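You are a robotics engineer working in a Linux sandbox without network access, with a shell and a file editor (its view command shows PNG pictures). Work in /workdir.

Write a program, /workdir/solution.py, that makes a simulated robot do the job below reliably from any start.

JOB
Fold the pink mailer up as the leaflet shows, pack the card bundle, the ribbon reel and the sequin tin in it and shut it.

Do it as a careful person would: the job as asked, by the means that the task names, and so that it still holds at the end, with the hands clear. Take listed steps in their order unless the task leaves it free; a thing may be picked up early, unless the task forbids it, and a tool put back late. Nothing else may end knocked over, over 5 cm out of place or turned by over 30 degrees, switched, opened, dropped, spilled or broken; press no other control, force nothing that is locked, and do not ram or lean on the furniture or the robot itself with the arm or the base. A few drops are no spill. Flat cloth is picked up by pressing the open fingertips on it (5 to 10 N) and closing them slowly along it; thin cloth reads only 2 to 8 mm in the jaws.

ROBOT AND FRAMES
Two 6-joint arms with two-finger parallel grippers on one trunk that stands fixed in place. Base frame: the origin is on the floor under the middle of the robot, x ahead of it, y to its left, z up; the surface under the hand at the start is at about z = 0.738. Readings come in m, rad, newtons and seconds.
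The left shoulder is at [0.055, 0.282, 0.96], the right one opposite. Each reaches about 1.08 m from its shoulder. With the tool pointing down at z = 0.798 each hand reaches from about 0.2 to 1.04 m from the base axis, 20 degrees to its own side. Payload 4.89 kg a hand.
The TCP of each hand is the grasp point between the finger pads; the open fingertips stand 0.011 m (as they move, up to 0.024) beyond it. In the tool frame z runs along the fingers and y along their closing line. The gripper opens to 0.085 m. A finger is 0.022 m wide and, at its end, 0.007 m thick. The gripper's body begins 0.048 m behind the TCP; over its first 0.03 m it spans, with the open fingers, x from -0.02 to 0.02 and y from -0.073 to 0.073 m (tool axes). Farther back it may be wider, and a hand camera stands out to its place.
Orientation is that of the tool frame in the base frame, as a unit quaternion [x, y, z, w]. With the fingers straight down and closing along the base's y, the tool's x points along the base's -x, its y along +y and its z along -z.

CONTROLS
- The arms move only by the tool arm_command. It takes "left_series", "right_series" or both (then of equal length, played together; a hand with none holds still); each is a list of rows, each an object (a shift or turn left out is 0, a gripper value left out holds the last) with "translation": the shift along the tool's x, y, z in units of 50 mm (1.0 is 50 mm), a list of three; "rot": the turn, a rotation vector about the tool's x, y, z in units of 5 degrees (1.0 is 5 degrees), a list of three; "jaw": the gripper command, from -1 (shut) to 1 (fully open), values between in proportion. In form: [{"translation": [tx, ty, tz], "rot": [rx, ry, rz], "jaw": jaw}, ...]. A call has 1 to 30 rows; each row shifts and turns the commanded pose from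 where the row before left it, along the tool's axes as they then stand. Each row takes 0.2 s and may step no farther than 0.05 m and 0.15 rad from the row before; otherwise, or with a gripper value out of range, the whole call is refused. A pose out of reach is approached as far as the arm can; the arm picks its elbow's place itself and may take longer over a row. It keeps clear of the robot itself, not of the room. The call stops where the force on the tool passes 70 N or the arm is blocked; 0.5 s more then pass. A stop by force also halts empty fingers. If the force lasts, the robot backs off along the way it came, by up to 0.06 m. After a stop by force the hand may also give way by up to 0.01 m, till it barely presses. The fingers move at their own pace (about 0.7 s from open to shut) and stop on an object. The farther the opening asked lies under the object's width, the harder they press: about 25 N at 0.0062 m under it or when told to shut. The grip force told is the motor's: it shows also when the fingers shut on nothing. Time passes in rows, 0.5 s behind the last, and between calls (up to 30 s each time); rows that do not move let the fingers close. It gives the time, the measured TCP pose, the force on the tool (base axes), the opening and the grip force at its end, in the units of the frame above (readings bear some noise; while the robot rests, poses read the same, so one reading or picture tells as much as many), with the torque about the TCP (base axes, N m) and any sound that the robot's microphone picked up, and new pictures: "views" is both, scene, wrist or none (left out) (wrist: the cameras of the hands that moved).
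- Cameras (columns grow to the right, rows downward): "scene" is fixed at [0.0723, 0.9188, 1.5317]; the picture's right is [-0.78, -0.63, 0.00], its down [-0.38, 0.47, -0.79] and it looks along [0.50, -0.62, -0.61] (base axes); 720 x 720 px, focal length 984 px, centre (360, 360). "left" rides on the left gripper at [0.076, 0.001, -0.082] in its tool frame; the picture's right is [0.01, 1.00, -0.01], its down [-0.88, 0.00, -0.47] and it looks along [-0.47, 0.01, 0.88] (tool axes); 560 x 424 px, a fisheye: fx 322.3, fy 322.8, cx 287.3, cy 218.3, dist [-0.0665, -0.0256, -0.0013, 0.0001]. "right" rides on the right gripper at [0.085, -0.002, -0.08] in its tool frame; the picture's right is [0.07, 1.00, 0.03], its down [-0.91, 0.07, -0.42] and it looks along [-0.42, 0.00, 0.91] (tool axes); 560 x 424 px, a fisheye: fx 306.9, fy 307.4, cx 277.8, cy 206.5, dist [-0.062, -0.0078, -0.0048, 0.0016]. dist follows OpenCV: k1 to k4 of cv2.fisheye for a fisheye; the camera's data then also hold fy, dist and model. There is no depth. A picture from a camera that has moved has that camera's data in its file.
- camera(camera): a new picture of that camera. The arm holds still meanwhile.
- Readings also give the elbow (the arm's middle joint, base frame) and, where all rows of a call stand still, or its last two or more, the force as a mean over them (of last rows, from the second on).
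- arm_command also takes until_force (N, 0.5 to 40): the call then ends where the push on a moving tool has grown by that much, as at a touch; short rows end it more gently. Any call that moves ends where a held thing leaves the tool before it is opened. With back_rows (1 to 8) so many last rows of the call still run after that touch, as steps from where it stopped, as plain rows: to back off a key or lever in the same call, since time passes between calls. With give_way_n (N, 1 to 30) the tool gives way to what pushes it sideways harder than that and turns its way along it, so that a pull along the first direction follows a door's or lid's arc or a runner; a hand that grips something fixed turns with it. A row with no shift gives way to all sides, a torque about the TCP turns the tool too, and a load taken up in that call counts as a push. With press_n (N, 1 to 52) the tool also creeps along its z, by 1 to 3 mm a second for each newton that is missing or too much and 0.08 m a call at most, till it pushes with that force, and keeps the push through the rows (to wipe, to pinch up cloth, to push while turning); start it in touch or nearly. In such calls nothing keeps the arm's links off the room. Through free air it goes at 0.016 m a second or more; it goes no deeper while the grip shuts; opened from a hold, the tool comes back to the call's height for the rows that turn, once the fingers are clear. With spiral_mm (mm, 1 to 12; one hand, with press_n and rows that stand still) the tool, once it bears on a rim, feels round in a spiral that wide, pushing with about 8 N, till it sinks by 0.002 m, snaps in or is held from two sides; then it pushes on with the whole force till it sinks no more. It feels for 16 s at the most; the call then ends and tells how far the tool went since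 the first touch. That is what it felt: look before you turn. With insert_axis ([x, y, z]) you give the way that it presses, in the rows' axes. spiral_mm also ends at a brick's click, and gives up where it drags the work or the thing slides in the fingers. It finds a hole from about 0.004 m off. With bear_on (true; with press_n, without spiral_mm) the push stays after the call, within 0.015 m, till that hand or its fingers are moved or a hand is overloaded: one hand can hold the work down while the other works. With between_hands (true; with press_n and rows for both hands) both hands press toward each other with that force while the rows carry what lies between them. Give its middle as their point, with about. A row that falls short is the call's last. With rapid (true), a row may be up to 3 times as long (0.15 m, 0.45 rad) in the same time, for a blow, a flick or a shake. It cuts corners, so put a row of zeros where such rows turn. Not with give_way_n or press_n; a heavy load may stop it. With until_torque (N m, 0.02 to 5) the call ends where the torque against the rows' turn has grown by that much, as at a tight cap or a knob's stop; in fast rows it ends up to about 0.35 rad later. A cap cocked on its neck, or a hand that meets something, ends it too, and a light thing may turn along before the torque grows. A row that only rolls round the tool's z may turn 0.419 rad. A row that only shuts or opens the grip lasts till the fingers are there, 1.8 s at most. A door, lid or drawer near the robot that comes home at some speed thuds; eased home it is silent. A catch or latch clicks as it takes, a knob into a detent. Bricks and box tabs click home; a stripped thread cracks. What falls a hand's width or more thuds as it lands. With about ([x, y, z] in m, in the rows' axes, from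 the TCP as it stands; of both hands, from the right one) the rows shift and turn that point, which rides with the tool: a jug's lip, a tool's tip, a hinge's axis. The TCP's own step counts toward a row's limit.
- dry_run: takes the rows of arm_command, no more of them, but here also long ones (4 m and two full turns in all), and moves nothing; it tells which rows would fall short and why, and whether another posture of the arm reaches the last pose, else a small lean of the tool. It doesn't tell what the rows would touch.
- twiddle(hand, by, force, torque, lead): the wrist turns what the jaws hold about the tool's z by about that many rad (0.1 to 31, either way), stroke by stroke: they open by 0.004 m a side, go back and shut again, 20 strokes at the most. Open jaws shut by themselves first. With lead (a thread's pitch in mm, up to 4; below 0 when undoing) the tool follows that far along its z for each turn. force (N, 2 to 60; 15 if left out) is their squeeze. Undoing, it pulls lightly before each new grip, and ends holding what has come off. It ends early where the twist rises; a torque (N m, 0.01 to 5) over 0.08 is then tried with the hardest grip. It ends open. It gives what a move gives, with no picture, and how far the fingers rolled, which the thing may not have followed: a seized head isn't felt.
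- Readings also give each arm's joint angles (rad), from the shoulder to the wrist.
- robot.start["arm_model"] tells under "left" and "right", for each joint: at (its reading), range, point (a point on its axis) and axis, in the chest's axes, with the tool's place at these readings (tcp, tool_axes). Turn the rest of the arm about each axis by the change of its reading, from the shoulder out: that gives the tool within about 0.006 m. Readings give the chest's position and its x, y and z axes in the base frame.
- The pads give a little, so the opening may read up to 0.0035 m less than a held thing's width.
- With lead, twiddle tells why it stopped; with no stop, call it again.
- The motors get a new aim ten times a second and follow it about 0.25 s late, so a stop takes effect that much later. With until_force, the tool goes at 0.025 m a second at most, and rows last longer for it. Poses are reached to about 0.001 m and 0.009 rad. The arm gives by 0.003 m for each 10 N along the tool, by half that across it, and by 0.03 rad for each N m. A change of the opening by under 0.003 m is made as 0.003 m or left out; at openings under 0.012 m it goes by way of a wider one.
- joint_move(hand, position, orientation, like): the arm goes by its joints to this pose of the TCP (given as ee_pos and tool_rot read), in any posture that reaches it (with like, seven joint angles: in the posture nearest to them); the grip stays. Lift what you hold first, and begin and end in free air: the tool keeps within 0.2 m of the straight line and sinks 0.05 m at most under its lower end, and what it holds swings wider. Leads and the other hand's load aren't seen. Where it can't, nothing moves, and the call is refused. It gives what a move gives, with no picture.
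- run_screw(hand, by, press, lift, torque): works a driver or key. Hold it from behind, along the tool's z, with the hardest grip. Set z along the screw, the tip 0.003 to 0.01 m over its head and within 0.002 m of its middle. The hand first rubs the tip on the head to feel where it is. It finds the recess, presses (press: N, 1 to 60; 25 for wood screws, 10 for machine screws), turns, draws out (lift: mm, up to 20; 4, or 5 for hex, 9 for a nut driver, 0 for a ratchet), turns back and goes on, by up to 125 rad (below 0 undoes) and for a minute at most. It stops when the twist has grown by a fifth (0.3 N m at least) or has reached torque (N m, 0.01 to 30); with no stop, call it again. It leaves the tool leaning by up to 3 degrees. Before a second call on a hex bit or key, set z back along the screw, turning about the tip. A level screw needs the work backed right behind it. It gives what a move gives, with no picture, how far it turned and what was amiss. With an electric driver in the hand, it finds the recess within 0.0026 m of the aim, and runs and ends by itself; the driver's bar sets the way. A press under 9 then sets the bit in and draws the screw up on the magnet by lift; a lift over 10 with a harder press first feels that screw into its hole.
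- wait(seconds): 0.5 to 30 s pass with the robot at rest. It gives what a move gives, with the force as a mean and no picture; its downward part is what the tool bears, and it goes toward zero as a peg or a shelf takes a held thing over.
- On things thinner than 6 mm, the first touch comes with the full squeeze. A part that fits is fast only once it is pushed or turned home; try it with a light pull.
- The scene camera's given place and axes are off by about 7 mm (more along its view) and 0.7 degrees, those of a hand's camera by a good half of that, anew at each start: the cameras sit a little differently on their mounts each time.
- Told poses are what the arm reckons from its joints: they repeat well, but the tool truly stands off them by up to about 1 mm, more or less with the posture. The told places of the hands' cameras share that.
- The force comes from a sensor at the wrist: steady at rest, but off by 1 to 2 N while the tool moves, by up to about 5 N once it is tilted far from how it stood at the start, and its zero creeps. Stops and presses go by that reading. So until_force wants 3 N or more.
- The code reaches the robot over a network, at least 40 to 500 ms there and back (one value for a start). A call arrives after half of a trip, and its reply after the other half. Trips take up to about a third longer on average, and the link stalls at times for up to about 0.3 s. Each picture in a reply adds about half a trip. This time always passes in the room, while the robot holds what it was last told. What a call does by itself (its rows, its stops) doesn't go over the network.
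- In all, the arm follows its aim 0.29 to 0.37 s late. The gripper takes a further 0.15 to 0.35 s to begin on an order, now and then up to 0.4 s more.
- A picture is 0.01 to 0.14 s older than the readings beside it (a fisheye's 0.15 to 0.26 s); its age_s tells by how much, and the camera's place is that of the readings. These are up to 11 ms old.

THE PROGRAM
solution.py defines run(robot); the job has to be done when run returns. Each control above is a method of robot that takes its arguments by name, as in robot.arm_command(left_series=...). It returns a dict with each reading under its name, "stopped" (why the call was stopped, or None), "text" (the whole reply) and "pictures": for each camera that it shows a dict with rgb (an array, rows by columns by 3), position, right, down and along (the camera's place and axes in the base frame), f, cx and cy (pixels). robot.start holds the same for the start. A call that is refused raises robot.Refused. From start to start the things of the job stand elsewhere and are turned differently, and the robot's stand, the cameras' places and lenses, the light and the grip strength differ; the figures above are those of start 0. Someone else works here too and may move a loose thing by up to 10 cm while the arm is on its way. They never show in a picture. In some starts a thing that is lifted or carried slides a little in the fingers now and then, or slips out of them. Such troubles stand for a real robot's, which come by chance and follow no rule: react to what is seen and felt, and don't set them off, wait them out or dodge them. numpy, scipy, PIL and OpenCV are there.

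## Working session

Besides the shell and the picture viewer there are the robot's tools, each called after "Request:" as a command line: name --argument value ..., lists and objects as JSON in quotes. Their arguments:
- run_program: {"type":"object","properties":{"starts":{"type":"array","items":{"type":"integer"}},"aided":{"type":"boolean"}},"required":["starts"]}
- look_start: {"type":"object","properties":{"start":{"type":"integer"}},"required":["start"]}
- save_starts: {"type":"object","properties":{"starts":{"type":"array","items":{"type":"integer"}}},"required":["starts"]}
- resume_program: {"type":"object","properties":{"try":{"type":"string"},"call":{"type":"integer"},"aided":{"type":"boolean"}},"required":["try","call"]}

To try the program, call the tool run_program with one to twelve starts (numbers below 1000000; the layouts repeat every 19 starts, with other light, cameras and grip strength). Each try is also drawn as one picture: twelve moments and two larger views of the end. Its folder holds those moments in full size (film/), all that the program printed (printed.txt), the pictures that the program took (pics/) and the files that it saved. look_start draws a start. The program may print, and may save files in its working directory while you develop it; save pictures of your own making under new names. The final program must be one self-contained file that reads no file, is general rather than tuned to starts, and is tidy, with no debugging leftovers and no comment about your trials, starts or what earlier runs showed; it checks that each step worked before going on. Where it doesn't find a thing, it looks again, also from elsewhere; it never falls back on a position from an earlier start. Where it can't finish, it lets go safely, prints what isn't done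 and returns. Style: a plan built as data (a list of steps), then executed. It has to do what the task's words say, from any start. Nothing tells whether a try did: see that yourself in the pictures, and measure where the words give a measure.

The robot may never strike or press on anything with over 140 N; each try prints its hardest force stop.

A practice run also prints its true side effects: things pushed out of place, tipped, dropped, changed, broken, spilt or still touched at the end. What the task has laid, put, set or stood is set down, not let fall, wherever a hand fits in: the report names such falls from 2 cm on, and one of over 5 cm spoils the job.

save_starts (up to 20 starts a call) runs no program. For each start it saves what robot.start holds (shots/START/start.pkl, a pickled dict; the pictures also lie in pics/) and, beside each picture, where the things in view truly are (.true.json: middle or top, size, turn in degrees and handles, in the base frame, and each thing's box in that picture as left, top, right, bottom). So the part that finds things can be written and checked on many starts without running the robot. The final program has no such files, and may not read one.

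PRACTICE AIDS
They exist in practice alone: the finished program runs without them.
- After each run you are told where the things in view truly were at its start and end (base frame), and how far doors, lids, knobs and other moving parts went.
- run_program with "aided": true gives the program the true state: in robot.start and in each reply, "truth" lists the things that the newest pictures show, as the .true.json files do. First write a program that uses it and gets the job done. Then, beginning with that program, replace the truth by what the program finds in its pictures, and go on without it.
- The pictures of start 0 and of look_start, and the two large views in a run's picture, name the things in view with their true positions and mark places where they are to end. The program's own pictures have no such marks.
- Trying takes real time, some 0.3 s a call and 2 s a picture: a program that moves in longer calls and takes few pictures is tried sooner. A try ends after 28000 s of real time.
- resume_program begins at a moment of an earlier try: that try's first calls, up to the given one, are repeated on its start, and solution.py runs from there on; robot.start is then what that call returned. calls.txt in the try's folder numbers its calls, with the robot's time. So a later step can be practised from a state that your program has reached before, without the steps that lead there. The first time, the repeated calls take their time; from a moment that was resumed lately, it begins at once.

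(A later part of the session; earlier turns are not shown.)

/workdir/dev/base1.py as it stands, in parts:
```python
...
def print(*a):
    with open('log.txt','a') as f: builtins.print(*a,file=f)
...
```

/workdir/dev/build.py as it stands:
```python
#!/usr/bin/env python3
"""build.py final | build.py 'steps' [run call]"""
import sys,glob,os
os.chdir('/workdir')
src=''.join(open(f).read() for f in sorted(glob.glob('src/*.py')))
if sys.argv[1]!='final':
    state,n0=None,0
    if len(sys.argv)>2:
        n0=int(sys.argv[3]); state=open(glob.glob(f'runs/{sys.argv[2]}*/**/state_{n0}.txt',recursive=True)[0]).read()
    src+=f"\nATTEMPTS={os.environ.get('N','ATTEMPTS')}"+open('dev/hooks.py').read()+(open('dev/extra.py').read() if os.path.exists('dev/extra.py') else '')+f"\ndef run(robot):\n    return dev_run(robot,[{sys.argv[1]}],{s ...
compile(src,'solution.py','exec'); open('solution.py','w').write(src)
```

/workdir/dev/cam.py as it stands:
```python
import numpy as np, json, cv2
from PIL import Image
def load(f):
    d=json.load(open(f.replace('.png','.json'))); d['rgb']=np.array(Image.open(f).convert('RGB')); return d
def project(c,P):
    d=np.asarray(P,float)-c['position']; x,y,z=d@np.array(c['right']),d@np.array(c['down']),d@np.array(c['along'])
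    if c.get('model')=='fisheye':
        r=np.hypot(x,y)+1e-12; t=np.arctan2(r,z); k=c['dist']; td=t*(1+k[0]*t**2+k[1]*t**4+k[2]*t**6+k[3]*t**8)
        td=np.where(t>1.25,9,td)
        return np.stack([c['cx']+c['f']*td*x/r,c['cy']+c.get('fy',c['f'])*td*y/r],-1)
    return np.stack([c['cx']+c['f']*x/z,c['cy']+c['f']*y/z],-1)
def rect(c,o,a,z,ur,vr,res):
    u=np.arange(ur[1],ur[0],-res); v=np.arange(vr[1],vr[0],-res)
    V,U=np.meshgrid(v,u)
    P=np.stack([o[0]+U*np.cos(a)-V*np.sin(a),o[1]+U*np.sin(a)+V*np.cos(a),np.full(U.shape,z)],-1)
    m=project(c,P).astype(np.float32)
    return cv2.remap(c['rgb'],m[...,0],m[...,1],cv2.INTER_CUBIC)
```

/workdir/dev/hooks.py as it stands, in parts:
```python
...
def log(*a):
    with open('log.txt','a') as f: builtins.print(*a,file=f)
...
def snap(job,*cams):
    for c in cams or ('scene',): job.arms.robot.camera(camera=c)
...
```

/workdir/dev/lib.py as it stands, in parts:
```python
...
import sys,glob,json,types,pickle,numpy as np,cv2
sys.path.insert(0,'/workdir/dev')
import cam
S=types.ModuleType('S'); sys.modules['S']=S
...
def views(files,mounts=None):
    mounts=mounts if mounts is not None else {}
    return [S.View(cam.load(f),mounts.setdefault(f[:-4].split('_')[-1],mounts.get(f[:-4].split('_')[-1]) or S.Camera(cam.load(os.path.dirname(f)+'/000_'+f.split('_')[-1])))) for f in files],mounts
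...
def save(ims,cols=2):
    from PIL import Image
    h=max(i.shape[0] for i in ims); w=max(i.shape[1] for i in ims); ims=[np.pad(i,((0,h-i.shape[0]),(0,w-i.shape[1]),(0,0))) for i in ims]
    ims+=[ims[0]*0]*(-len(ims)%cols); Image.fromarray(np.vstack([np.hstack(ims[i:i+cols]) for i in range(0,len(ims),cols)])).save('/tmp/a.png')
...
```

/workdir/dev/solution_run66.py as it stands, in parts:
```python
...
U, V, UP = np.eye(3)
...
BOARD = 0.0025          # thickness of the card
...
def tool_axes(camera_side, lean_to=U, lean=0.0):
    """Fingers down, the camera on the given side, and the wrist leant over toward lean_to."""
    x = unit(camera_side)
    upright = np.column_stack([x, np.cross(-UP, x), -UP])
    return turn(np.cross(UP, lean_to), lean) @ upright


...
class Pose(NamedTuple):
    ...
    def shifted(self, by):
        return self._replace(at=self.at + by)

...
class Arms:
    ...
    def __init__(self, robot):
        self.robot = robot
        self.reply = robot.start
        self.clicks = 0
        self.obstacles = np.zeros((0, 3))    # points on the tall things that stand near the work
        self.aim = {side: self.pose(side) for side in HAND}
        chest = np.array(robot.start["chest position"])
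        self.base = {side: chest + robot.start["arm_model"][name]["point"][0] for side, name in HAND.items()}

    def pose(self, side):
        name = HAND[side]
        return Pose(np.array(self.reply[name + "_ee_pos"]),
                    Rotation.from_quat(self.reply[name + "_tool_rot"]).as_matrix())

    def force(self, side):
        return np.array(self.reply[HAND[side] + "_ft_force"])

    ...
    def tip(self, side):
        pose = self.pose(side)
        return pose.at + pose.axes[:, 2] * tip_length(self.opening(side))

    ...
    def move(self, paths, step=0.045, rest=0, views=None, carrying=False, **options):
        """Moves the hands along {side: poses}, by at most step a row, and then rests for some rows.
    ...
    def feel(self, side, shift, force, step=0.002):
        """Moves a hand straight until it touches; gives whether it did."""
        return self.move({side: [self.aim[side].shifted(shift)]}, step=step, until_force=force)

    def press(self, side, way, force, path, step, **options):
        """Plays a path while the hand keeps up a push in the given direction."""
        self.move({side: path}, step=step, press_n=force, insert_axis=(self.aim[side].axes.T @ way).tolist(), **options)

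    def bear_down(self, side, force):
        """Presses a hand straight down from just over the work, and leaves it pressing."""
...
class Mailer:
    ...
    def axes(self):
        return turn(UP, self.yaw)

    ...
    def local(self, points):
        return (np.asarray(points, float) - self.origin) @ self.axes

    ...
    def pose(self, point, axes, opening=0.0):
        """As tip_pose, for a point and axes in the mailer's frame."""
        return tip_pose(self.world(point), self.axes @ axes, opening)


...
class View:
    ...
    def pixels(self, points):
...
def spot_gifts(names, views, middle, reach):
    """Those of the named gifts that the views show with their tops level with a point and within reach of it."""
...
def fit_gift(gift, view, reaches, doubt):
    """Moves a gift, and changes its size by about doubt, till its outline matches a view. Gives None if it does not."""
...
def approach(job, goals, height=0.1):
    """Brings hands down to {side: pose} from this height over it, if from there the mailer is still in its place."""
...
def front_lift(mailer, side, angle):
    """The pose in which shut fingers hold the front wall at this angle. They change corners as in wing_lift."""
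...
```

Request:
run_program --starts '[132,137,143,144,147,150]'

```text
start 132: the program ran to its end; ended at 730 s after 235 calls; force stops 0; side effects: none; picture: runs/066_start132/film.png
truly, at the start (base frame, m): pink mailer middle [0.514, 0.072, 0.741], turned -60.0 degrees; card bundle middle [0.381, -0.342, 0.754], turned 20.0 degrees; pink mailer inside top [0.518, 0.074, 0.743], turned -60.0 degrees; ribbon reel middle [0.481, -0.284, 0.755], turned 174.0 degrees; sequin tin middle [0.549, -0.317, 0.755], turned -80.0 degrees; spray bottle middle [0.6, -0.472, 0.875], turned -44.0 degrees; pink mailer back wall middle [0.597, 0.121, 0.741], turned to -0.0 degrees (shut 90.0, open 0.0); pink mailer right back ear middle [0.655, 0.02, 0.741], turned to 0.0 degrees (shut 90.0, open 0.0); pink mailer right outer wall middle [0.579, -0.039, 0.741], turned to -0.0 degrees (shut 90.0, open 0.0); pink mailer left back ear middle [0.537, 0.221, 0.741], turned to 0.0 degrees (shut 90.0, open 0.0); pink mailer front wall middle [0.431, 0.024, 0.741], turned to 0.0 degrees (shut 90.0, open 0.0); pink mailer left outer wall middle [0.449, 0.183, 0.741], turned to -0.0 degrees (shut 90.0, open 0.0); gift board middle [0.462, -0.313, 0.743], turned 100.0 degrees; pink mailer lid middle [0.679, 0.169, 0.741], turned to -0.0 degrees (shut 90.0, open 0.0); pink mailer right wall top middle [0.599, -0.073, 0.741], turned to 0.0 degrees (shut 90.0, open 0.0); pink mailer right front ear middle [0.491, -0.076, 0.741], turned to -0.0 degrees (shut 90.0, open 0.0)
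truly, at the end (base frame, m): pink mailer right wall top middle [0.547, 0.054, 0.813], turned to 92.3 degrees (shut 90.0, open 0.0); pink mailer left wall top middle [0.528, 0.232, 0.813], turned to 93.6 degrees (shut 90.0, open 0.0); pink mailer right lid wing middle [0.547, 0.065, 0.784], turned to 96.4 degrees (shut 90.0, open 0.0); pink mailer right outer wall middle [0.548, 0.05, 0.777], turned to 89.6 degrees (shut 90.0, open 0.0); pink mailer right inner wall middle [0.547, 0.058, 0.777], turned to 87.1 degrees (shut 90.0, open 0.0); pink mailer left lid wing middle [0.53, 0.221, 0.784], turned to 96.4 degrees (shut 90.0, open 0.0); pink mailer left outer wall middle [0.527, 0.235, 0.777], turned to 89.6 degrees (shut 90.0, open 0.0); pink mailer left inner wall middle [0.528, 0.228, 0.777], turned to 85.8 degrees (shut 90.0, open 0.0); pink mailer lid middle [0.538, 0.143, 0.811], turned to 91.3 degrees (shut 90.0, open 0.0); pink mailer front wall middle [0.477, 0.136, 0.777], turned to 89.4 degrees (shut 90.0, open 0.0); pink mailer tuck flap middle [0.48, 0.136, 0.776], turned to 88.4 degrees (shut 90.0, open 0.0); pink mailer back wall middle [0.597, 0.149, 0.777], turned to 91.0 degrees (shut 90.0, open 0.0); gift board middle [0.462, -0.313, 0.743], turned 100.0 degrees; leaflet middle [0.939, -0.053, 0.872], turned -93.0 degrees
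truly, parts that move: pink mailer back wall turns from 90 (shut) to 0 (open) degrees: -0 at the start, -0 to 135.3 on the way, 91 at the end; pink mailer right back ear turns from 90 (shut) to 0 (open) degrees: 0 at the start, -1.4 to 157.8 on the way, 90 at the end; pink mailer right outer wall turns from 90 (shut) to 0 (open) degrees: -0 at the start, -0 to 93.3 on the way, 89.6 at the end; pink mailer left back ear turns from 90 (shut) to 0 (open) degrees: 0 at the start, -1.4 to 153.8 on the way, 89.5 at the end; pink mailer front wall turns from 90 (shut) to 0 (open) degrees: 0 at the start, 0 to 124.2 on the way, 89.4 at the end; pink mailer left outer wall turns from 90 (shut) to 0 (open) degrees: -0 at the start, -0 to 92.9 on the way, 89.6 at the end; pink mailer lid turns from 90 (shut) to 0 (open) degrees: -0 at the start, -7.9 to 91.3 on the way, 91.3 at the end; pink mailer right wall top turns from 90 (shut) to 0 (open) degrees: 0 at the start, 0 to 99.5 on the way, 92.3 at the end
Could not pack the ribbon reel: the ribbon reel is not in the jaws
The mailer is folded, packed and shut.

start 137: the program ran to its end; ended at 671 s after 220 calls; force stops 0; side effects: none; picture: runs/066_start137/film.png
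truly, at the start (base frame, m): pink mailer middle [0.427, 0.22, 0.737], turned -91.0 degrees; card bundle middle [0.549, -0.02, 0.749], turned -155.0 degrees; pink mailer inside top [0.431, 0.22, 0.739], turned -91.0 degrees; ribbon reel middle [0.465, -0.154, 0.75], turned 173.0 degrees; sequin tin middle [0.479, -0.085, 0.75], turned 118.0 degrees; pink mailer left lid wing middle [0.609, 0.322, 0.737], turned to 0.0 degrees (shut 90.0, open 0.0); gift board middle [0.506, -0.085, 0.738], turned -34.0 degrees; leaflet middle [0.872, 0.336, 0.868], turned -78.0 degrees; pink mailer left back ear middle [0.518, 0.334, 0.737], turned to 0.0 degrees (shut 90.0, open 0.0); succulent middle [0.661, -0.274, 0.79], turned -88.0 degrees; pink mailer tuck flap middle [0.695, 0.218, 0.737], turned to -0.0 degrees (shut 90.0, open 0.0); pink mailer lid middle [0.608, 0.219, 0.737], turned to -0.0 degrees (shut 90.0, open 0.0); pink mailer right inner wall middle [0.425, 0.028, 0.737], turned to 0.0 degrees (shut 90.0, open 0.0); pink mailer left inner wall middle [0.428, 0.413, 0.737], turned to 0.0 degrees (shut 90.0, open 0.0); pink mailer left wall top middle [0.428, 0.378, 0.737], turned to 0.0 degrees (shut 90.0, open 0.0); pink mailer left outer wall middle [0.428, 0.343, 0.737], turned to -0.0 degrees (shut 90.0, open 0.0)
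truly, at the end (base frame, m): pink mailer right wall top middle [0.595, 0.205, 0.8], turned to 92.6 degrees (shut 90.0, open 0.0); pink mailer left wall top middle [0.592, 0.381, 0.8], turned to 93.6 degrees (shut 90.0, open 0.0); pink mailer right lid wing middle [0.596, 0.215, 0.775], turned to 94.8 degrees (shut 90.0, open 0.0); pink mailer right outer wall middle [0.595, 0.201, 0.769], turned to 89.6 degrees (shut 90.0, open 0.0); pink mailer right inner wall middle [0.594, 0.209, 0.769], turned to 86.7 degrees (shut 90.0, open 0.0); pink mailer left lid wing middle [0.594, 0.37, 0.775], turned to 96.2 degrees (shut 90.0, open 0.0); pink mailer left outer wall middle [0.592, 0.384, 0.769], turned to 89.6 degrees (shut 90.0, open 0.0); pink mailer left inner wall middle [0.592, 0.377, 0.769], turned to 85.7 degrees (shut 90.0, open 0.0); pink mailer lid middle [0.594, 0.293, 0.798], turned to 91.2 degrees (shut 90.0, open 0.0); pink mailer front wall middle [0.533, 0.292, 0.769], turned to 89.3 degrees (shut 90.0, open 0.0); pink mailer back wall middle [0.653, 0.294, 0.769], turned to 91.1 degrees (shut 90.0, open 0.0); gift board middle [0.506, -0.085, 0.738], turned -34.0 degrees; leaflet middle [0.872, 0.336, 0.868], turned -78.0 degrees; purple t-shirt middle [0.592, 0.784, 0.768], its own corners (two of the hem, then the upper outer ends) [[0.668, 0.804, 0.737], [0.599, 0.782, 0.737], [0.524, 0.871, 0.737], [0.66, 0.72, 0.737]], the middle of its top edge [0.505, 0.79, 0.741], 20% lying open
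truly, parts that move: pink mailer left lid wing turns from 90 (shut) to 0 (open) degrees: 0 at the start, -0.7 to 163.2 on the way, 96.2 at the end; pink mailer left back ear turns from 90 (shut) to 0 (open) degrees: 0 at the start, 0 to 157.5 on the way, 89.5 at the end; pink mailer tuck flap turns from 90 (shut) to 0 (open) degrees: -0 at the start, -0.5 to 114.9 on the way, 88.4 at the end; pink mailer lid turns from 90 (shut) to 0 (open) degrees: -0 at the start, -8.6 to 91.2 on the way, 91.2 at the end; pink mailer right inner wall turns from 90 (shut) to 0 (open) degrees: 0 at the start, 0 to 103.5 on the way, 86.7 at the end; pink mailer left inner wall turns from 90 (shut) to 0 (open) degrees: 0 at the start, 0 to 106.7 on the way, 85.7 at the end; pink mailer left wall top turns from 90 (shut) to 0 (open) degrees: 0 at the start, 0 to 99.4 on the way, 93.6 at the end; pink mailer left outer wall turns from 90 (shut) to 0 (open) degrees: -0 at the start, -0 to 93.8 on the way, 89.6 at the end
The mailer is folded, packed and shut.

start 143: the program ran to its end; ended at 879 s after 278 calls; force stops 0; side effects: none; picture: runs/066_start143/film.png
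truly, at the start (base frame, m): pink mailer middle [0.436, 0.124, 0.751], turned -139.0 degrees; card bundle middle [0.562, -0.266, 0.764], turned -124.0 degrees; pink mailer inside top [0.439, 0.121, 0.753], turned -139.0 degrees; ribbon reel middle [0.472, -0.284, 0.763], turned -80.0 degrees; sequin tin middle [0.416, -0.243, 0.764], turned 75.0 degrees; mug middle [0.527, -0.47, 0.8], turned -4.0 degrees; pink mailer left back ear middle [0.586, 0.139, 0.751], turned to 0.0 degrees (shut 90.0, open 0.0); gift board middle [0.496, -0.262, 0.753], turned -94.0 degrees; pink mailer left inner wall middle [0.59, 0.257, 0.751], turned to 0.0 degrees (shut 90.0, open 0.0); pink mailer left lid wing middle [0.637, 0.065, 0.751], turned to 0.0 degrees (shut 90.0, open 0.0); pink mailer left wall top middle [0.563, 0.234, 0.751], turned to 0.0 degrees (shut 90.0, open 0.0); pink mailer left outer wall middle [0.537, 0.211, 0.751], turned to -0.0 degrees (shut 90.0, open 0.0); leaflet middle [0.9, 0.041, 0.882], turned -98.0 degrees; pink mailer back wall middle [0.495, 0.057, 0.751], turned to -0.0 degrees (shut 90.0, open 0.0); pink mailer left front ear middle [0.472, 0.271, 0.751], turned to -0.0 degrees (shut 90.0, open 0.0); pink mailer lid middle [0.552, -0.009, 0.751], turned to -0.0 degrees (shut 90.0, open 0.0)
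truly, at the end (base frame, m): pink mailer right wall top middle [0.553, 0.077, 0.815], turned to 88.1 degrees (shut 90.0, open 0.0); pink mailer left wall top middle [0.508, 0.268, 0.815], turned to 92.9 degrees (shut 90.0, open 0.0); pink mailer right lid wing middle [0.552, 0.088, 0.789], turned to 96.1 degrees (shut 90.0, open 0.0); pink mailer right outer wall middle [0.554, 0.074, 0.783], turned to 89.6 degrees (shut 90.0, open 0.0); pink mailer right inner wall middle [0.552, 0.081, 0.784], turned to 91.3 degrees (shut 90.0, open 0.0); pink mailer left lid wing middle [0.512, 0.257, 0.79], turned to 97.0 degrees (shut 90.0, open 0.0); pink mailer left outer wall middle [0.507, 0.271, 0.783], turned to 89.6 degrees (shut 90.0, open 0.0); pink mailer left inner wall middle [0.509, 0.264, 0.783], turned to 86.4 degrees (shut 90.0, open 0.0); pink mailer lid middle [0.531, 0.172, 0.813], turned to 91.3 degrees (shut 90.0, open 0.0); pink mailer front wall middle [0.475, 0.159, 0.783], turned to 89.3 degrees (shut 90.0, open 0.0); pink mailer tuck flap middle [0.478, 0.16, 0.782], turned to 88.3 degrees (shut 90.0, open 0.0); pink mailer back wall middle [0.585, 0.185, 0.783], turned to 91.1 degrees (shut 90.0, open 0.0); gift board middle [0.496, -0.261, 0.753], turned -94.0 degrees; leaflet middle [0.9, 0.041, 0.882], turned -98.0 degrees
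truly, parts that move: pink mailer left back ear turns from 90 (shut) to 0 (open) degrees: 0 at the start, -1.4 to 155.5 on the way, 89.5 at the end; pink mailer left inner wall turns from 90 (shut) to 0 (open) degrees: 0 at the start, 0 to 108.1 on the way, 86.4 at the end; pink mailer left lid wing turns from 90 (shut) to 0 (open) degrees: 0 at the start, -0.8 to 164.3 on the way, 97 at the end; pink mailer left wall top turns from 90 (shut) to 0 (open) degrees: 0 at the start, 0 to 99.4 on the way, 92.9 at the end; pink mailer left outer wall turns from 90 (shut) to 0 (open) degrees: -0 at the start, -0 to 93.7 on the way, 89.6 at the end; pink mailer back wall turns from 90 (shut) to 0 (open) degrees: -0 at the start, -0 to 135.4 on the way, 91.1 at the end; pink mailer left front ear turns from 90 (shut) to 0 (open) degrees: -0 at the start, -0 to 151.6 on the way, 89.5 at the end; pink mailer lid turns from 90 (shut) to 0 (open) degrees: -0 at the start, -5 to 91.3 on the way, 91.3 at the end
Could not raise the front wall: the front panel stands at only -1 degrees
Could not raise the front wall: the front panel stands at only 1 degrees
Could not pack the ribbon reel: the ribbon reel is not in the jaws
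The mailer is folded, packed and shut.

start 144: the program ran to its end; ended at 735 s after 248 calls; force stops 0; side effects: none; picture: runs/066_start144/film.png
truly, at the start (base frame, m): pink mailer middle [0.531, 0.099, 0.748], turned -157.0 degrees; card bundle middle [0.615, -0.301, 0.761], turned 137.0 degrees; pink mailer inside top [0.533, 0.095, 0.75], turned -157.0 degrees; ribbon reel middle [0.518, -0.309, 0.762], turned 140.0 degrees; sequin tin middle [0.455, -0.292, 0.761], turned -78.0 degrees; pink mailer left outer wall middle [0.661, 0.153, 0.748], turned to 0.0 degrees (shut 90.0, open 0.0); gift board middle [0.539, -0.309, 0.75], turned -85.0 degrees; succulent middle [0.611, -0.535, 0.797], turned 69.0 degrees; pink mailer back wall middle [0.57, 0.006, 0.748], turned to -0.0 degrees (shut 90.0, open 0.0); pink mailer front wall middle [0.493, 0.192, 0.748], turned to 0.0 degrees (shut 90.0, open 0.0); pink mailer left wall top middle [0.697, 0.168, 0.748], turned to 0.0 degrees (shut 90.0, open 0.0); pink mailer left back ear middle [0.689, 0.058, 0.748], turned to 0.0 degrees (shut 90.0, open 0.0); pink mailer left front ear middle [0.613, 0.241, 0.748], turned to -0.0 degrees (shut 90.0, open 0.0); pink mailer left inner wall middle [0.732, 0.183, 0.748], turned to 0.0 degrees (shut 90.0, open 0.0); spray bottle middle [0.774, -0.518, 0.882], turned 46.0 degrees; pink mailer right outer wall middle [0.402, 0.045, 0.748], turned to -0.0 degrees (shut 90.0, open 0.0)
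truly, at the end (base frame, m): pink mailer right wall top middle [0.582, 0.067, 0.819], turned to 91.7 degrees (shut 90.0, open 0.0); pink mailer left wall top middle [0.537, 0.265, 0.819], turned to 93.2 degrees (shut 90.0, open 0.0); pink mailer right lid wing middle [0.581, 0.077, 0.791], turned to 95.8 degrees (shut 90.0, open 0.0); pink mailer right outer wall middle [0.583, 0.063, 0.784], turned to 89.6 degrees (shut 90.0, open 0.0); pink mailer right inner wall middle [0.581, 0.07, 0.784], turned to 87.8 degrees (shut 90.0, open 0.0); pink mailer left lid wing middle [0.541, 0.254, 0.791], turned to 96.3 degrees (shut 90.0, open 0.0); pink mailer left outer wall middle [0.537, 0.268, 0.784], turned to 89.6 degrees (shut 90.0, open 0.0); pink mailer left inner wall middle [0.538, 0.261, 0.784], turned to 86.3 degrees (shut 90.0, open 0.0); pink mailer lid middle [0.56, 0.166, 0.817], turned to 91.1 degrees (shut 90.0, open 0.0); pink mailer front wall middle [0.496, 0.151, 0.784], turned to 89.3 degrees (shut 90.0, open 0.0); pink mailer tuck flap middle [0.499, 0.152, 0.783], turned to 88.5 degrees (shut 90.0, open 0.0); pink mailer back wall middle [0.622, 0.18, 0.784], turned to 91.0 degrees (shut 90.0, open 0.0); gift board middle [0.539, -0.309, 0.75], turned -85.0 degrees
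truly, parts that move: pink mailer left outer wall turns from 90 (shut) to 0 (open) degrees: 0 at the start, 0 to 93.6 on the way, 89.6 at the end; pink mailer back wall turns from 90 (shut) to 0 (open) degrees: -0 at the start, -0 to 136.1 on the way, 91 at the end; pink mailer front wall turns from 90 (shut) to 0 (open) degrees: 0 at the start, 0 to 134 on the way, 89.3 at the end; pink mailer left wall top turns from 90 (shut) to 0 (open) degrees: 0 at the start, 0 to 99.3 on the way, 93.2 at the end; pink mailer left back ear turns from 90 (shut) to 0 (open) degrees: 0 at the start, -2.3 to 155.2 on the way, 89.6 at the end; pink mailer left front ear turns from 90 (shut) to 0 (open) degrees: -0 at the start, -0 to 150.7 on the way, 89.6 at the end; pink mailer left inner wall turns from 90 (shut) to 0 (open) degrees: 0 at the start, 0 to 105 on the way, 86.3 at the end; pink mailer right outer wall turns from 90 (shut) to 0 (open) degrees: -0 at the start, -0 to 93.9 on the way, 89.6 at the end
The mailer is folded, packed and shut.

start 147: the program ran to its end; ended at 750 s after 241 calls; force stops 0; side effects: none; picture: runs/066_start147/film.png
truly, at the start (base frame, m): pink mailer middle [0.395, 0.271, 0.75], turned -69.0 degrees; card bundle middle [0.564, -0.06, 0.763], turned -156.0 degrees; pink mailer inside top [0.399, 0.273, 0.751], turned -69.0 degrees; ribbon reel middle [0.655, -0.066, 0.763], turned 161.0 degrees; sequin tin middle [0.733, -0.036, 0.763], turned 161.0 degrees; pink mailer left back ear middle [0.442, 0.416, 0.75], turned to 0.0 degrees (shut 90.0, open 0.0); pink mailer left lid wing middle [0.535, 0.441, 0.75], turned to 0.0 degrees (shut 90.0, open 0.0); gift board middle [0.64, -0.045, 0.751],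 turned 107.0 degrees; pink mailer back wall middle [0.486, 0.306, 0.75], turned to -0.0 degrees (shut 90.0, open 0.0); pink mailer lid middle [0.574, 0.34, 0.75], turned to -0.0 degrees (shut 90.0, open 0.0); pink mailer left outer wall middle [0.349, 0.391, 0.75], turned to 0.0 degrees (shut 90.0, open 0.0); pink mailer left wall top middle [0.336, 0.426, 0.75], turned to 0.0 degrees (shut 90.0, open 0.0); pink mailer left inner wall middle [0.323, 0.46, 0.75], turned to 0.0 degrees (shut 90.0, open 0.0); succulent middle [0.6, -0.299, 0.8], turned -47.0 degrees; pink mailer tuck flap middle [0.659, 0.373, 0.75], turned to -0.0 degrees (shut 90.0, open 0.0); pink mailer right inner wall middle [0.468, 0.083, 0.75], turned to 0.0 degrees (shut 90.0, open 0.0)
truly, at the end (base frame, m): pink mailer right wall top middle [0.619, 0.248, 0.817], turned to 92.2 degrees (shut 90.0, open 0.0); pink mailer left wall top middle [0.574, 0.425, 0.817], turned to 93.8 degrees (shut 90.0, open 0.0); pink mailer right lid wing middle [0.617, 0.259, 0.79], turned to 96.2 degrees (shut 90.0, open 0.0); pink mailer right outer wall middle [0.62, 0.245, 0.784], turned to 89.6 degrees (shut 90.0, open 0.0); pink mailer right inner wall middle [0.618, 0.252, 0.784], turned to 87.2 degrees (shut 90.0, open 0.0); pink mailer left lid wing middle [0.579, 0.414, 0.79], turned to 97.4 degrees (shut 90.0, open 0.0); pink mailer left outer wall middle [0.574, 0.428, 0.784], turned to 89.6 degrees (shut 90.0, open 0.0); pink mailer left inner wall middle [0.575, 0.421, 0.784], turned to 85.6 degrees (shut 90.0, open 0.0); pink mailer lid middle [0.597, 0.336, 0.815], turned to 91.2 degrees (shut 90.0, open 0.0); pink mailer front wall middle [0.536, 0.321, 0.783], turned to 89.4 degrees (shut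 90.0, open 0.0); pink mailer tuck flap middle [0.538, 0.322, 0.782], turned to 88.4 degrees (shut 90.0, open 0.0); pink mailer back wall middle [0.657, 0.352, 0.784], turned to 91.0 degrees (shut 90.0, open 0.0); gift board middle [0.64, -0.045, 0.751], turned 107.0 degrees; purple t-shirt middle [0.601, 0.782, 0.78], its own corners (two of the hem, then the upper outer ends) [[0.677, 0.806, 0.75], [0.609, 0.78, 0.75], [0.529, 0.865, 0.749], [0.674, 0.721, 0.749]], the middle of its top edge [0.515, 0.783, 0.753], 20% lying open; leaflet middle [0.907, 0.34, 0.881], turned -82.0 degrees
truly, parts that move: pink mailer left back ear turns from 90 (shut) to 0 (open) degrees: 0 at the start, -0.8 to 157.5 on the way, 89.6 at the end; pink mailer left lid wing turns from 90 (shut) to 0 (open) degrees: 0 at the start, -0.7 to 165.3 on the way, 97.4 at the end; pink mailer back wall turns from 90 (shut) to 0 (open) degrees: -0 at the start, -0 to 134.7 on the way, 91 at the end; pink mailer lid turns from 90 (shut) to 0 (open) degrees: -0 at the start, -7.4 to 91.2 on the way, 91.2 at the end; pink mailer left outer wall turns from 90 (shut) to 0 (open) degrees: 0 at the start, 0 to 93.9 on the way, 89.6 at the end; pink mailer left wall top turns from 90 (shut) to 0 (open) degrees: 0 at the start, 0 to 99.1 on the way, 93.8 at the end; pink mailer left inner wall turns from 90 (shut) to 0 (open) degrees: 0 at the start, 0 to 107.5 on the way, 85.6 at the end; pink mailer tuck flap turns from 90 (shut) to 0 (open) degrees: -0 at the start, -0 to 112 on the way, 88.4 at the end
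The mailer is folded, packed and shut.

start 150: the program ran to its end; ended at 708 s after 227 calls; force stops 0; side effects: none; picture: runs/066_start150/film.png
truly, at the start (base frame, m): pink mailer middle [0.65, 0.255, 0.746], turned -105.0 degrees; card bundle middle [0.633, -0.109, 0.758], turned -4.0 degrees; pink mailer inside top [0.655, 0.254, 0.747], turned -105.0 degrees; ribbon reel middle [0.704, -0.177, 0.758], turned -29.0 degrees; sequin tin middle [0.728, -0.243, 0.759], turned -137.0 degrees; gift board middle [0.686, -0.174, 0.747], turned 39.0 degrees; pink mailer left wall top middle [0.697, 0.428, 0.746], turned to 0.0 degrees (shut 90.0, open 0.0); pink mailer left outer wall middle [0.687, 0.391, 0.746], turned to 0.0 degrees (shut 90.0, open 0.0); pink mailer left inner wall middle [0.707, 0.465, 0.746], turned to 0.0 degrees (shut 90.0, open 0.0); pink mailer left front ear middle [0.59, 0.407, 0.746], turned to -0.0 degrees (shut 90.0, open 0.0); pink mailer left back ear middle [0.779, 0.356, 0.746], turned to 0.0 degrees (shut 90.0, open 0.0); pink mailer front wall middle [0.555, 0.281, 0.746], turned to 0.0 degrees (shut 90.0, open 0.0); pink mailer back wall middle [0.746, 0.229, 0.746], turned to -0.0 degrees (shut 90.0, open 0.0); pink mailer left lid wing middle [0.872, 0.321, 0.746], turned to 0.0 degrees (shut 90.0, open 0.0); succulent middle [0.968, -0.255, 0.801], turned 18.0 degrees; pink mailer right inner wall middle [0.594, 0.045, 0.746], turned to 0.0 degrees (shut 90.0, open 0.0)
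truly, at the end (base frame, m): pink mailer right wall top middle [0.678, 0.177, 0.816], turned to 92.3 degrees (shut 90.0, open 0.0); pink mailer left wall top middle [0.636, 0.378, 0.816], turned to 94.0 degrees (shut 90.0, open 0.0); pink mailer right lid wing middle [0.677, 0.188, 0.787], turned to 95.6 degrees (shut 90.0, open 0.0); pink mailer right outer wall middle [0.679, 0.174, 0.781], turned to 89.6 degrees (shut 90.0, open 0.0); pink mailer right inner wall middle [0.677, 0.181, 0.781], turned to 87.2 degrees (shut 90.0, open 0.0); pink mailer left lid wing middle [0.639, 0.368, 0.787], turned to 94.7 degrees (shut 90.0, open 0.0); pink mailer left outer wall middle [0.635, 0.381, 0.781], turned to 89.6 degrees (shut 90.0, open 0.0); pink mailer left inner wall middle [0.636, 0.374, 0.781], turned to 85.4 degrees (shut 90.0, open 0.0); pink mailer lid middle [0.657, 0.278, 0.814], turned to 91.0 degrees (shut 90.0, open 0.0); pink mailer front wall middle [0.594, 0.264, 0.781], turned to 89.3 degrees (shut 90.0, open 0.0); pink mailer back wall middle [0.719, 0.291, 0.781], turned to 91.1 degrees (shut 90.0, open 0.0); gift board middle [0.686, -0.174, 0.747], turned 39.0 degrees; purple t-shirt middle [0.762, 0.765, 0.776], its own corners (two of the hem, then the upper outer ends) [[0.837, 0.79, 0.746], [0.77, 0.763, 0.746], [0.69, 0.848, 0.745], [0.834, 0.705, 0.745]], the middle of its top edge [0.675, 0.766, 0.749], 20% lying open
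truly, parts that move: pink mailer left wall top turns from 90 (shut) to 0 (open) degrees: 0 at the start, 0 to 99.3 on the way, 94 at the end; pink mailer left outer wall turns from 90 (shut) to 0 (open) degrees: 0 at the start, 0 to 93 on the way, 89.6 at the end; pink mailer left inner wall turns from 90 (shut) to 0 (open) degrees: 0 at the start, 0 to 109.1 on the way, 85.4 at the end; pink mailer left front ear turns from 90 (shut) to 0 (open) degrees: -0 at the start, -0 to 150.6 on the way, 89.6 at the end; pink mailer left back ear turns from 90 (shut) to 0 (open) degrees: 0 at the start, -1.3 to 153.6 on the way, 89.6 at the end; pink mailer front wall turns from 90 (shut) to 0 (open) degrees: 0 at the start, 0 to 132.7 on the way, 89.3 at the end; pink mailer back wall turns from 90 (shut) to 0 (open) degrees: -0 at the start, -0 to 135.3 on the way, 91.1 at the end; pink mailer left lid wing turns from 90 (shut) to 0 (open) degrees: 0 at the start, -0.8 to 160.7 on the way, 94.7 at the end
The mailer is folded, packed and shut.
```

```bash
cd /workdir; rm -rf dev/src_run66; cp -r src dev/src_run66; cat > /tmp/f.py <<'E'
import sys; sys.path.insert(0,'/workdir/dev')
from lib import *
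ims=[]
for run,c in (('066_start132',(.481,-.284,.764)),('066_start143',(.472,-.284,.771))):
    for f in sorted(glob.glob(f'/workdir/runs/{run}/pics/*right.png')):
        p=cam.load(f)
        if np.linalg.norm(np.subtract(p['position'],c))<.27 and int(f.split('/')[-1][:3])>150:
            v=views([f])[0][0]; x,y=v.pixels(np.array(c)).astype(int); im=np.pad(p['rgb'],((150,150),(150,150),(0,0)))[y+30:y+270,x+30:x+270].copy()
            if im.shape[:2]!=(240,240): continue
            g=S.spot_gifts([S.REEL],[v],np.array(c),.16).get(S.REEL); g=g and S.fit_gift(g,v,(.008,.004,.002),.003)
            print(run,f[-13:],np.round(p['position'],3),g and (np.round((g.top-c)*1000),round(g.width*1000,1)))
            cv2.putText(im,run[-3:]+':'+f[-13:-10],(5,20),0,.6,(255,255,0),2); ims.append(im)
save(ims,5)
E
python3 /tmp/f.py; ls runs/066_start143/film
```

```text
066_start132 186_right.png [ 0.367 -0.289  0.922] (array([-0.,  4.,  0.]), np.float64(53.7))
066_start132 195_right.png [ 0.347 -0.249  0.922] (array([-42., -30.,   0.]), np.float64(53.9))
066_start132 207_right.png [ 0.461 -0.312  0.958] None
066_start143 215_right.png [ 0.505 -0.356  0.936] (array([4., 2., 0.]), np.float64(53.2))
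066_start143 227_right.png [ 0.358 -0.276  0.928] (array([ 4., -3.,  0.]), np.float64(53.4))
066_start143 235_right.png [ 0.401 -0.285  0.928] (array([44., 27.,  0.]), np.float64(53.4))
066_start143 247_right.png [ 0.337 -0.263  0.964] None
00_0s.png
01_70s.png
02_159s.png
03_249s.png
04_389s.png
05_452s.png
06_594s.png
07_699s.png
08_771s.png
09_809s.png
10_840s.png
11_879s.png
```

View /tmp/a.png

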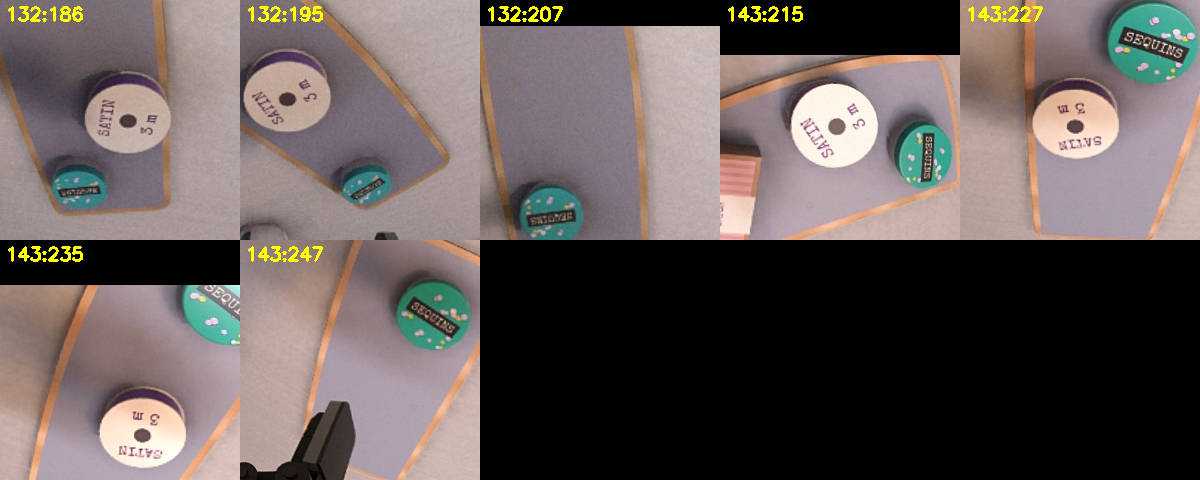

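```bash
cd /workdir; python3 dev/build.py '*P(0,5)' && echo ok
```

```text
ok
```

Request:
run_program --starts '[143]' --aided true

```text
start 143: the program ran to its end; ended at 344 s after 99 calls; force stops 0; side effects: none; picture: runs/067_start143/film.png
truly, at the start (base frame, m): pink mailer middle [0.436, 0.124, 0.751], turned -139.0 degrees; card bundle middle [0.562, -0.266, 0.764], turned -124.0 degrees; pink mailer inside top [0.439, 0.121, 0.753], turned -139.0 degrees; ribbon reel middle [0.472, -0.284, 0.763], turned -80.0 degrees; sequin tin middle [0.416, -0.243, 0.764], turned 75.0 degrees; mug middle [0.527, -0.47, 0.8], turned -4.0 degrees; pink mailer left back ear middle [0.586, 0.139, 0.751], turned to 0.0 degrees (shut 90.0, open 0.0); gift board middle [0.496, -0.262, 0.753], turned -94.0 degrees; pink mailer left inner wall middle [0.59, 0.257, 0.751], turned to 0.0 degrees (shut 90.0, open 0.0); pink mailer left lid wing middle [0.637, 0.065, 0.751], turned to 0.0 degrees (shut 90.0, open 0.0); pink mailer left wall top middle [0.563, 0.234, 0.751], turned to 0.0 degrees (shut 90.0, open 0.0); pink mailer left outer wall middle [0.537, 0.211, 0.751], turned to -0.0 degrees (shut 90.0, open 0.0); leaflet middle [0.9, 0.041, 0.882], turned -98.0 degrees; pink mailer back wall middle [0.495, 0.057, 0.751], turned to -0.0 degrees (shut 90.0, open 0.0); pink mailer left front ear middle [0.472, 0.271, 0.751], turned to -0.0 degrees (shut 90.0, open 0.0); pink mailer lid middle [0.552, -0.009, 0.751], turned to -0.0 degrees (shut 90.0, open 0.0)
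truly, at the end (base frame, m): pink mailer middle [0.53, 0.178, 0.751], turned -74.0 degrees; card bundle middle [0.562, -0.266, 0.764], turned -124.0 degrees; pink mailer inside top [0.534, 0.179, 0.753], turned -74.0 degrees; ribbon reel middle [0.472, -0.284, 0.763], turned -80.0 degrees; sequin tin middle [0.416, -0.243, 0.764], turned 75.0 degrees; pink mailer left lid wing middle [0.593, 0.314, 0.863], turned to 0.0 degrees (shut 90.0, open 0.0); pink mailer right lid wing middle [0.656, 0.097, 0.863], turned to 0.0 degrees (shut 90.0, open 0.0); pink mailer tuck flap middle [0.652, 0.214, 0.941], turned to -0.0 degrees (shut 90.0, open 0.0); pink mailer lid middle [0.624, 0.205, 0.863], turned to -0.5 degrees (shut 90.0, open 0.0); pink mailer left back ear middle [0.561, 0.315, 0.78], turned to -0.8 degrees (shut 90.0, open 0.0); pink mailer left wall top middle [0.483, 0.34, 0.751], turned to 0.1 degrees (shut 90.0, open 0.0); pink mailer left inner wall middle [0.473, 0.373, 0.751], turned to -0.0 degrees (shut 90.0, open 0.0); pink mailer left outer wall middle [0.493, 0.306, 0.751], turned to 0.0 degrees (shut 90.0, open 0.0); pink mailer right back ear middle [0.629, 0.079, 0.78], turned to -0.8 degrees (shut 90.0, open 0.0); pink mailer left front ear middle [0.412, 0.272, 0.752], turned to 0.0 degrees (shut 90.0, open 0.0); pink mailer right inner wall middle [0.587, -0.017, 0.751], turned to -0.0 degrees (shut 90.0, open 0.0)
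truly, parts that move: pink mailer left back ear turns from 90 (shut) to 0 (open) degrees: 0 at the start, -0.9 to 0 on the way, -0.8 at the end; pink mailer left inner wall turns from 90 (shut) to 0 (open) degrees: 0 at the start, 0 to 0 on the way, -0 at the end; pink mailer left lid wing turns from 90 (shut) to 0 (open) degrees: 0 at the start, 0 to 0 on the way, 0 at the end; pink mailer left wall top turns from 90 (shut) to 0 (open) degrees: 0 at the start, 0 to 0.1 on the way, 0.1 at the end; pink mailer left outer wall turns from 90 (shut) to 0 (open) degrees: -0 at the start, -0 to 0.1 on the way, 0 at the end; pink mailer back wall turns from 90 (shut) to 0 (open) degrees: -0 at the start, -0 to 134.8 on the way, 70.1 at the end; pink mailer left front ear turns from 90 (shut) to 0 (open) degrees: -0 at the start, -0 to -0 on the way, 0 at the end; pink mailer lid turns from 90 (shut) to 0 (open) degrees: -0 at the start, -1.3 to 9 on the way, -0.5 at the end
Could not raise the front wall: the front panel stands at only -1 degrees
Could not raise the front wall: the front panel stands at only -1 degrees
Could not raise the front wall: the front panel stands at only -0 degrees
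Could not raise the front wall: the front panel stands at only -1 degrees
```

```bash
cd /workdir && cp dev/solution_run66.py solution.py; awk '/== raise_front/{c++} c>=1&&c<=2' runs/067_start143/log.txt | cut -c1-170; ls runs/067_start143 | grep state | tr '\n' ' '; echo; awk '/== raise_front/{c++} /== fold_ears/{c=9} c==1' runs/062_start86/log.txt | cut -c1-170
```

```text
== raise_front_wall t=178 call=47 B=70 |box(0,1,1) y-0 t0 
48 approach:2 l; 
49 approach:6 l; 
50 raise_front_:5 l F(-8,2,38) e(0,0,-5); 
51 raise_front_:5 l F(0,-0,41) e(3,-0,0); 
52 approach:2 [l F(0,-1,41)] r; 
53 approach:6 r; 
54 prise_up:13 r e(-1,0,3);  touch
55 prise_up:14 r F(-13,0,4) e(10,-1,1); 
56 prise_up:16 r e(14,-1,-0); 
57 raise_front_:8 r; 
58 raise_front_:9 l F(2,0,41); r; 
59 raise_front_:10 r; 
60 withdraw:7 l e(1,-3,-14) o85.2; r o84.8; |box(0,4,1) y1 t0
  seen 526 front wall=-1/0
FAILED raise_front_wall() call=60 the front panel stands at only -1 degrees
== raise_front_wall t=219 call=60 B=70 |box(-0,1,1) y-0 t0 
61 approach:2 l; 
62 approach:6 l; 
63 raise_front_:5 l F(-7,2,37) e(0,0,-6); 
64 raise_front_:5 l F(0,2,41) e(3,-0,0); 
65 approach:2 r e(-2,-1,0); 
66 approach:6 r; 
67 prise_up:13 r e(-1,-0,4);  touch
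68 prise_up:14 r F(-12,1,4) e(10,-0,1); 
69 prise_up:16 [l F(-0,1,41) d(0,1,0)] r e(14,-0,0); |box(2,0,1) y1 t0
70 raise_front_:8 r; 
71 raise_front_:9 l F(0,1,40); r; 
72 raise_front_:10 r F(2,1,0); 
73 withdraw:7 l e(2,-4,-13) o84.8; r o85.2; |box(1,5,1) y1 t0
  seen 526 front wall=-1/0
FAILED raise_front_wall() call=73 the front panel stands at only -1 degrees
state_16.txt state_34.txt state_47.txt state_60.txt state_73.txt state_86.txt state_9.txt state_99.txt 
== raise_front_wall t=152 call=38 B=69 |box(-0,1,1) y0 t0 
39 approach:2 l; 
40 approach:6 l F(2,-0,1); 
41 raise_front_:5 l F(-7,-2,35) e(-0,0,-6); 
42 raise_front_:5 l F(3,-2,39) e(3,1,0); 
43 approach:2 [l F(3,-2,39)] r; 
44 approach:6 r; 
45 prise_up:13 r e(-1,0,3);  touch
46 prise_up:14 r F(-10,-2,3) e(9,0,1); 
47 prise_up:16 r e(13,-0,-0); 
48 raise_front_:8 r; 
49 raise_front_:9 l F(4,-2,38); r; 
50 raise_front_:10 r; 
51 withdraw:7 l e(1,-2,-13) o84.8; r e(3,2,0) o85.2; |box(-1,4,1) y0 t0
  seen 486 front wall=-0/0
FAILED raise_front_wall() call=51 the front panel stands at only -0 degrees
```

```bash
cd /workdir && cat > dev/extra.py <<'E'

def probe(job, squeeze=None, chunk=1):
    arms, mailer, side = job.arms, job.mailer, -job.near
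    log('LWH',mailer.length,mailer.width,mailer.height)
    spot = [mailer.width / 2 - 0.037, -side * 0.01, BOARD + 0.01]
    approach(job, {-side: mailer.pose(spot, tool_axes(-side * V, -side * V, 27))})
    arms.bear_down(-side, 41)
    outward = mailer.axes @ -U
    angles = np.linspace(0, 1, 22) ** 2 * 70
    path = [front_lift(mailer, side, angle) for angle in angles]
    foot = path[0].shifted(outward * 0.007)
    approach(job, {side: foot.shifted(UP * 0.006)}, 0.04)
    foot = arms.aim[side] if arms.feel(side, -UP * 0.01, 3) else foot
    log('  tip',np.round(mailer.local(arms.tip(side))*1000,1))
    arms.press(side, -outward, squeeze or 4 * mailer.length / mailer.height, [foot.shifted(-UP * 0.001)], 0.003, rest=10)
    log('  tip',np.round(mailer.local(arms.tip(side))*1000,1))
    snap(job,'scene','left')
    offset = foot.at - path[0].at
    log('  offset',np.round(mailer.axes.T@offset*1000,1))
    for i in range(1,12,chunk):
        arms.move({side: [pose.shifted(offset) for pose in path[i:i+chunk]]}, step=0.02)
        log('  want',round(angles[i+chunk-1],1),'is',round(arms.robot.T['front wall']['now'],1),np.round(mailer.local(arms.tip(side))*1000,1),np.round(mailer.axes.T@arms.force(side),1))
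E
N=1 python3 dev/build.py '(probe,)' 067_start143 47 && echo ok
```

```text
ok
```

Request:
resume_program --try "067_start143" --call 47 --aided true

```text
start 143: the program ran to its end; ended at 215 s after 22 calls; force stops 0; side effects: none; picture: runs/068_start143/film.png
truly, at the start (base frame, m): pink mailer middle [0.436, 0.124, 0.751], turned -139.0 degrees; card bundle middle [0.562, -0.266, 0.764], turned -124.0 degrees; pink mailer inside top [0.439, 0.121, 0.753], turned -139.0 degrees; ribbon reel middle [0.472, -0.284, 0.763], turned -80.0 degrees; sequin tin middle [0.416, -0.243, 0.764], turned 75.0 degrees; mug middle [0.527, -0.47, 0.8], turned -4.0 degrees; pink mailer left back ear middle [0.586, 0.139, 0.751], turned to 0.0 degrees (shut 90.0, open 0.0); gift board middle [0.496, -0.262, 0.753], turned -94.0 degrees; pink mailer left inner wall middle [0.59, 0.257, 0.751], turned to 0.0 degrees (shut 90.0, open 0.0); pink mailer left lid wing middle [0.637, 0.065, 0.751], turned to 0.0 degrees (shut 90.0, open 0.0); pink mailer left wall top middle [0.563, 0.234, 0.751], turned to 0.0 degrees (shut 90.0, open 0.0); pink mailer left outer wall middle [0.537, 0.211, 0.751], turned to -0.0 degrees (shut 90.0, open 0.0); leaflet middle [0.9, 0.041, 0.882], turned -98.0 degrees; pink mailer back wall middle [0.495, 0.057, 0.751], turned to -0.0 degrees (shut 90.0, open 0.0); pink mailer left front ear middle [0.472, 0.271, 0.751], turned to -0.0 degrees (shut 90.0, open 0.0); pink mailer lid middle [0.552, -0.009, 0.751], turned to -0.0 degrees (shut 90.0, open 0.0)
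truly, at the end (base frame, m): pink mailer middle [0.533, 0.168, 0.751], turned -76.0 degrees; card bundle middle [0.562, -0.266, 0.764], turned -124.0 degrees; pink mailer inside top [0.536, 0.169, 0.753], turned -76.0 degrees; ribbon reel middle [0.472, -0.284, 0.763], turned -80.0 degrees; sequin tin middle [0.416, -0.243, 0.764], turned 75.0 degrees; pink mailer left lid wing middle [0.6, 0.301, 0.863], turned to 0.0 degrees (shut 90.0, open 0.0); pink mailer right lid wing middle [0.654, 0.081, 0.863], turned to 0.0 degrees (shut 90.0, open 0.0); pink mailer tuck flap middle [0.656, 0.198, 0.941], turned to -0.0 degrees (shut 90.0, open 0.0); pink mailer lid middle [0.627, 0.191, 0.863], turned to -0.6 degrees (shut 90.0, open 0.0); pink mailer left back ear middle [0.569, 0.303, 0.78], turned to -0.9 degrees (shut 90.0, open 0.0); pink mailer left wall top middle [0.493, 0.331, 0.751], turned to 0.1 degrees (shut 90.0, open 0.0); pink mailer left inner wall middle [0.484, 0.365, 0.751], turned to -0.0 degrees (shut 90.0, open 0.0); pink mailer left outer wall middle [0.501, 0.297, 0.751], turned to 0.0 degrees (shut 90.0, open 0.0); pink mailer right back ear middle [0.627, 0.065, 0.78], turned to -0.9 degrees (shut 90.0, open 0.0); pink mailer left front ear middle [0.418, 0.267, 0.751], turned to 0.0 degrees (shut 90.0, open 0.0); pink mailer right inner wall middle [0.581, -0.029, 0.751], turned to -0.0 degrees (shut 90.0, open 0.0)
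truly, parts that move: pink mailer left back ear turns from 90 (shut) to 0 (open) degrees: 0 at the start, -0.9 to 0 on the way, -0.9 at the end; pink mailer left inner wall turns from 90 (shut) to 0 (open) degrees: 0 at the start, 0 to 0 on the way, -0 at the end; pink mailer left lid wing turns from 90 (shut) to 0 (open) degrees: 0 at the start, 0 to 0 on the way, 0 at the end; pink mailer left wall top turns from 90 (shut) to 0 (open) degrees: 0 at the start, 0 to 0.1 on the way, 0.1 at the end; pink mailer left outer wall turns from 90 (shut) to 0 (open) degrees: -0 at the start, -0 to 0.1 on the way, 0 at the end; pink mailer back wall turns from 90 (shut) to 0 (open) degrees: -0 at the start, -0 to 134.8 on the way, 70.4 at the end; pink mailer left front ear turns from 90 (shut) to 0 (open) degrees: -0 at the start, -0 to -0 on the way, 0 at the end; pink mailer lid turns from 90 (shut) to 0 (open) degrees: -0 at the start, -1.3 to 9 on the way, -0.6 at the end
```

```bash
cd /workdir && cp dev/solution_run66.py solution.py; d=$(ls -d runs/* | tail -1); echo $d; grep -v "probe:19" $d/log.txt | cut -c1-150
```

```text
runs/068_start143
== probe t=178 call=47 B=70 |box(0,1,1) y-0 t0 
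LWH 0.20276010868018102 0.11373632762417946 0.063997915219272
48 approach:2 l; 
49 approach:6 l; 
50 probe:5 l F(-8,2,36) e(-0,0,-6); 
51 probe:5 l F(-3,1,41) e(3,-0,0); 
52 approach:2 [l F(-3,1,41)] r e(-2,1,1); 
53 approach:6 r; 
54 probe:11 r e(0,1,5);  touch
  tip [-1.387e+02 -2.540e+01  1.000e-01]
55 probe:13 r F(-12,-1,3) e(8,-1,1); 
  tip [-1.307e+02 -2.640e+01  1.000e-01]
56 snap:1  taken
57 snap:1  taken
  offset [-6.2  0.5  0.1]
  want 0.2 is 0.0 [-1.307e+02 -2.620e+01  1.000e-01] [-10.4  -1.9   1.5]
  want 0.6 is 0.1 [-1.307e+02 -2.620e+01  1.000e-01] [-10.8   1.1   1.4]
  want 1.4 is 0.3 [-130.6  -26.2    0.2] [-10.6  -0.2   0.4]
  want 2.5 is 1.1 [-130.5  -26.     1. ] [-10.3   0.9  -0.8]
  want 4.0 is 2.4 [-130.5  -25.6    2.6] [-8.6  0.8 -0.5]
  want 5.7 is 3.7 [-130.2  -25.7    3.9] [-6.5  0.7 -0.7]
  want 7.8 is 5.2 [-130.2  -25.9    5.7] [-7.5  0.3  0.3]
  want 10.2 is 7.0 [-129.8  -26.6    7.8] [-7.5  0.1 -0.7]
  want 12.9 is 0.3 [-124.4  -27.4   12.1] [0.3 0.9 1. ]
  want 15.9 is 0.3 [-124.3  -27.    15.7] [0.5 1.3 0.2]
  want 19.2 is 0.3 [-122.4  -27.4   19.1] [0.6 0.6 0.6]
69 withdraw:7 l e(0,-2,-14) o85.2; r e(12,-1,-0) o84.8; |box(0,5,1) y1 t0
  seen 524
== end DONE t=214 real=49 call=69 B=70 |box(1,0,1) y0 t0 
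```

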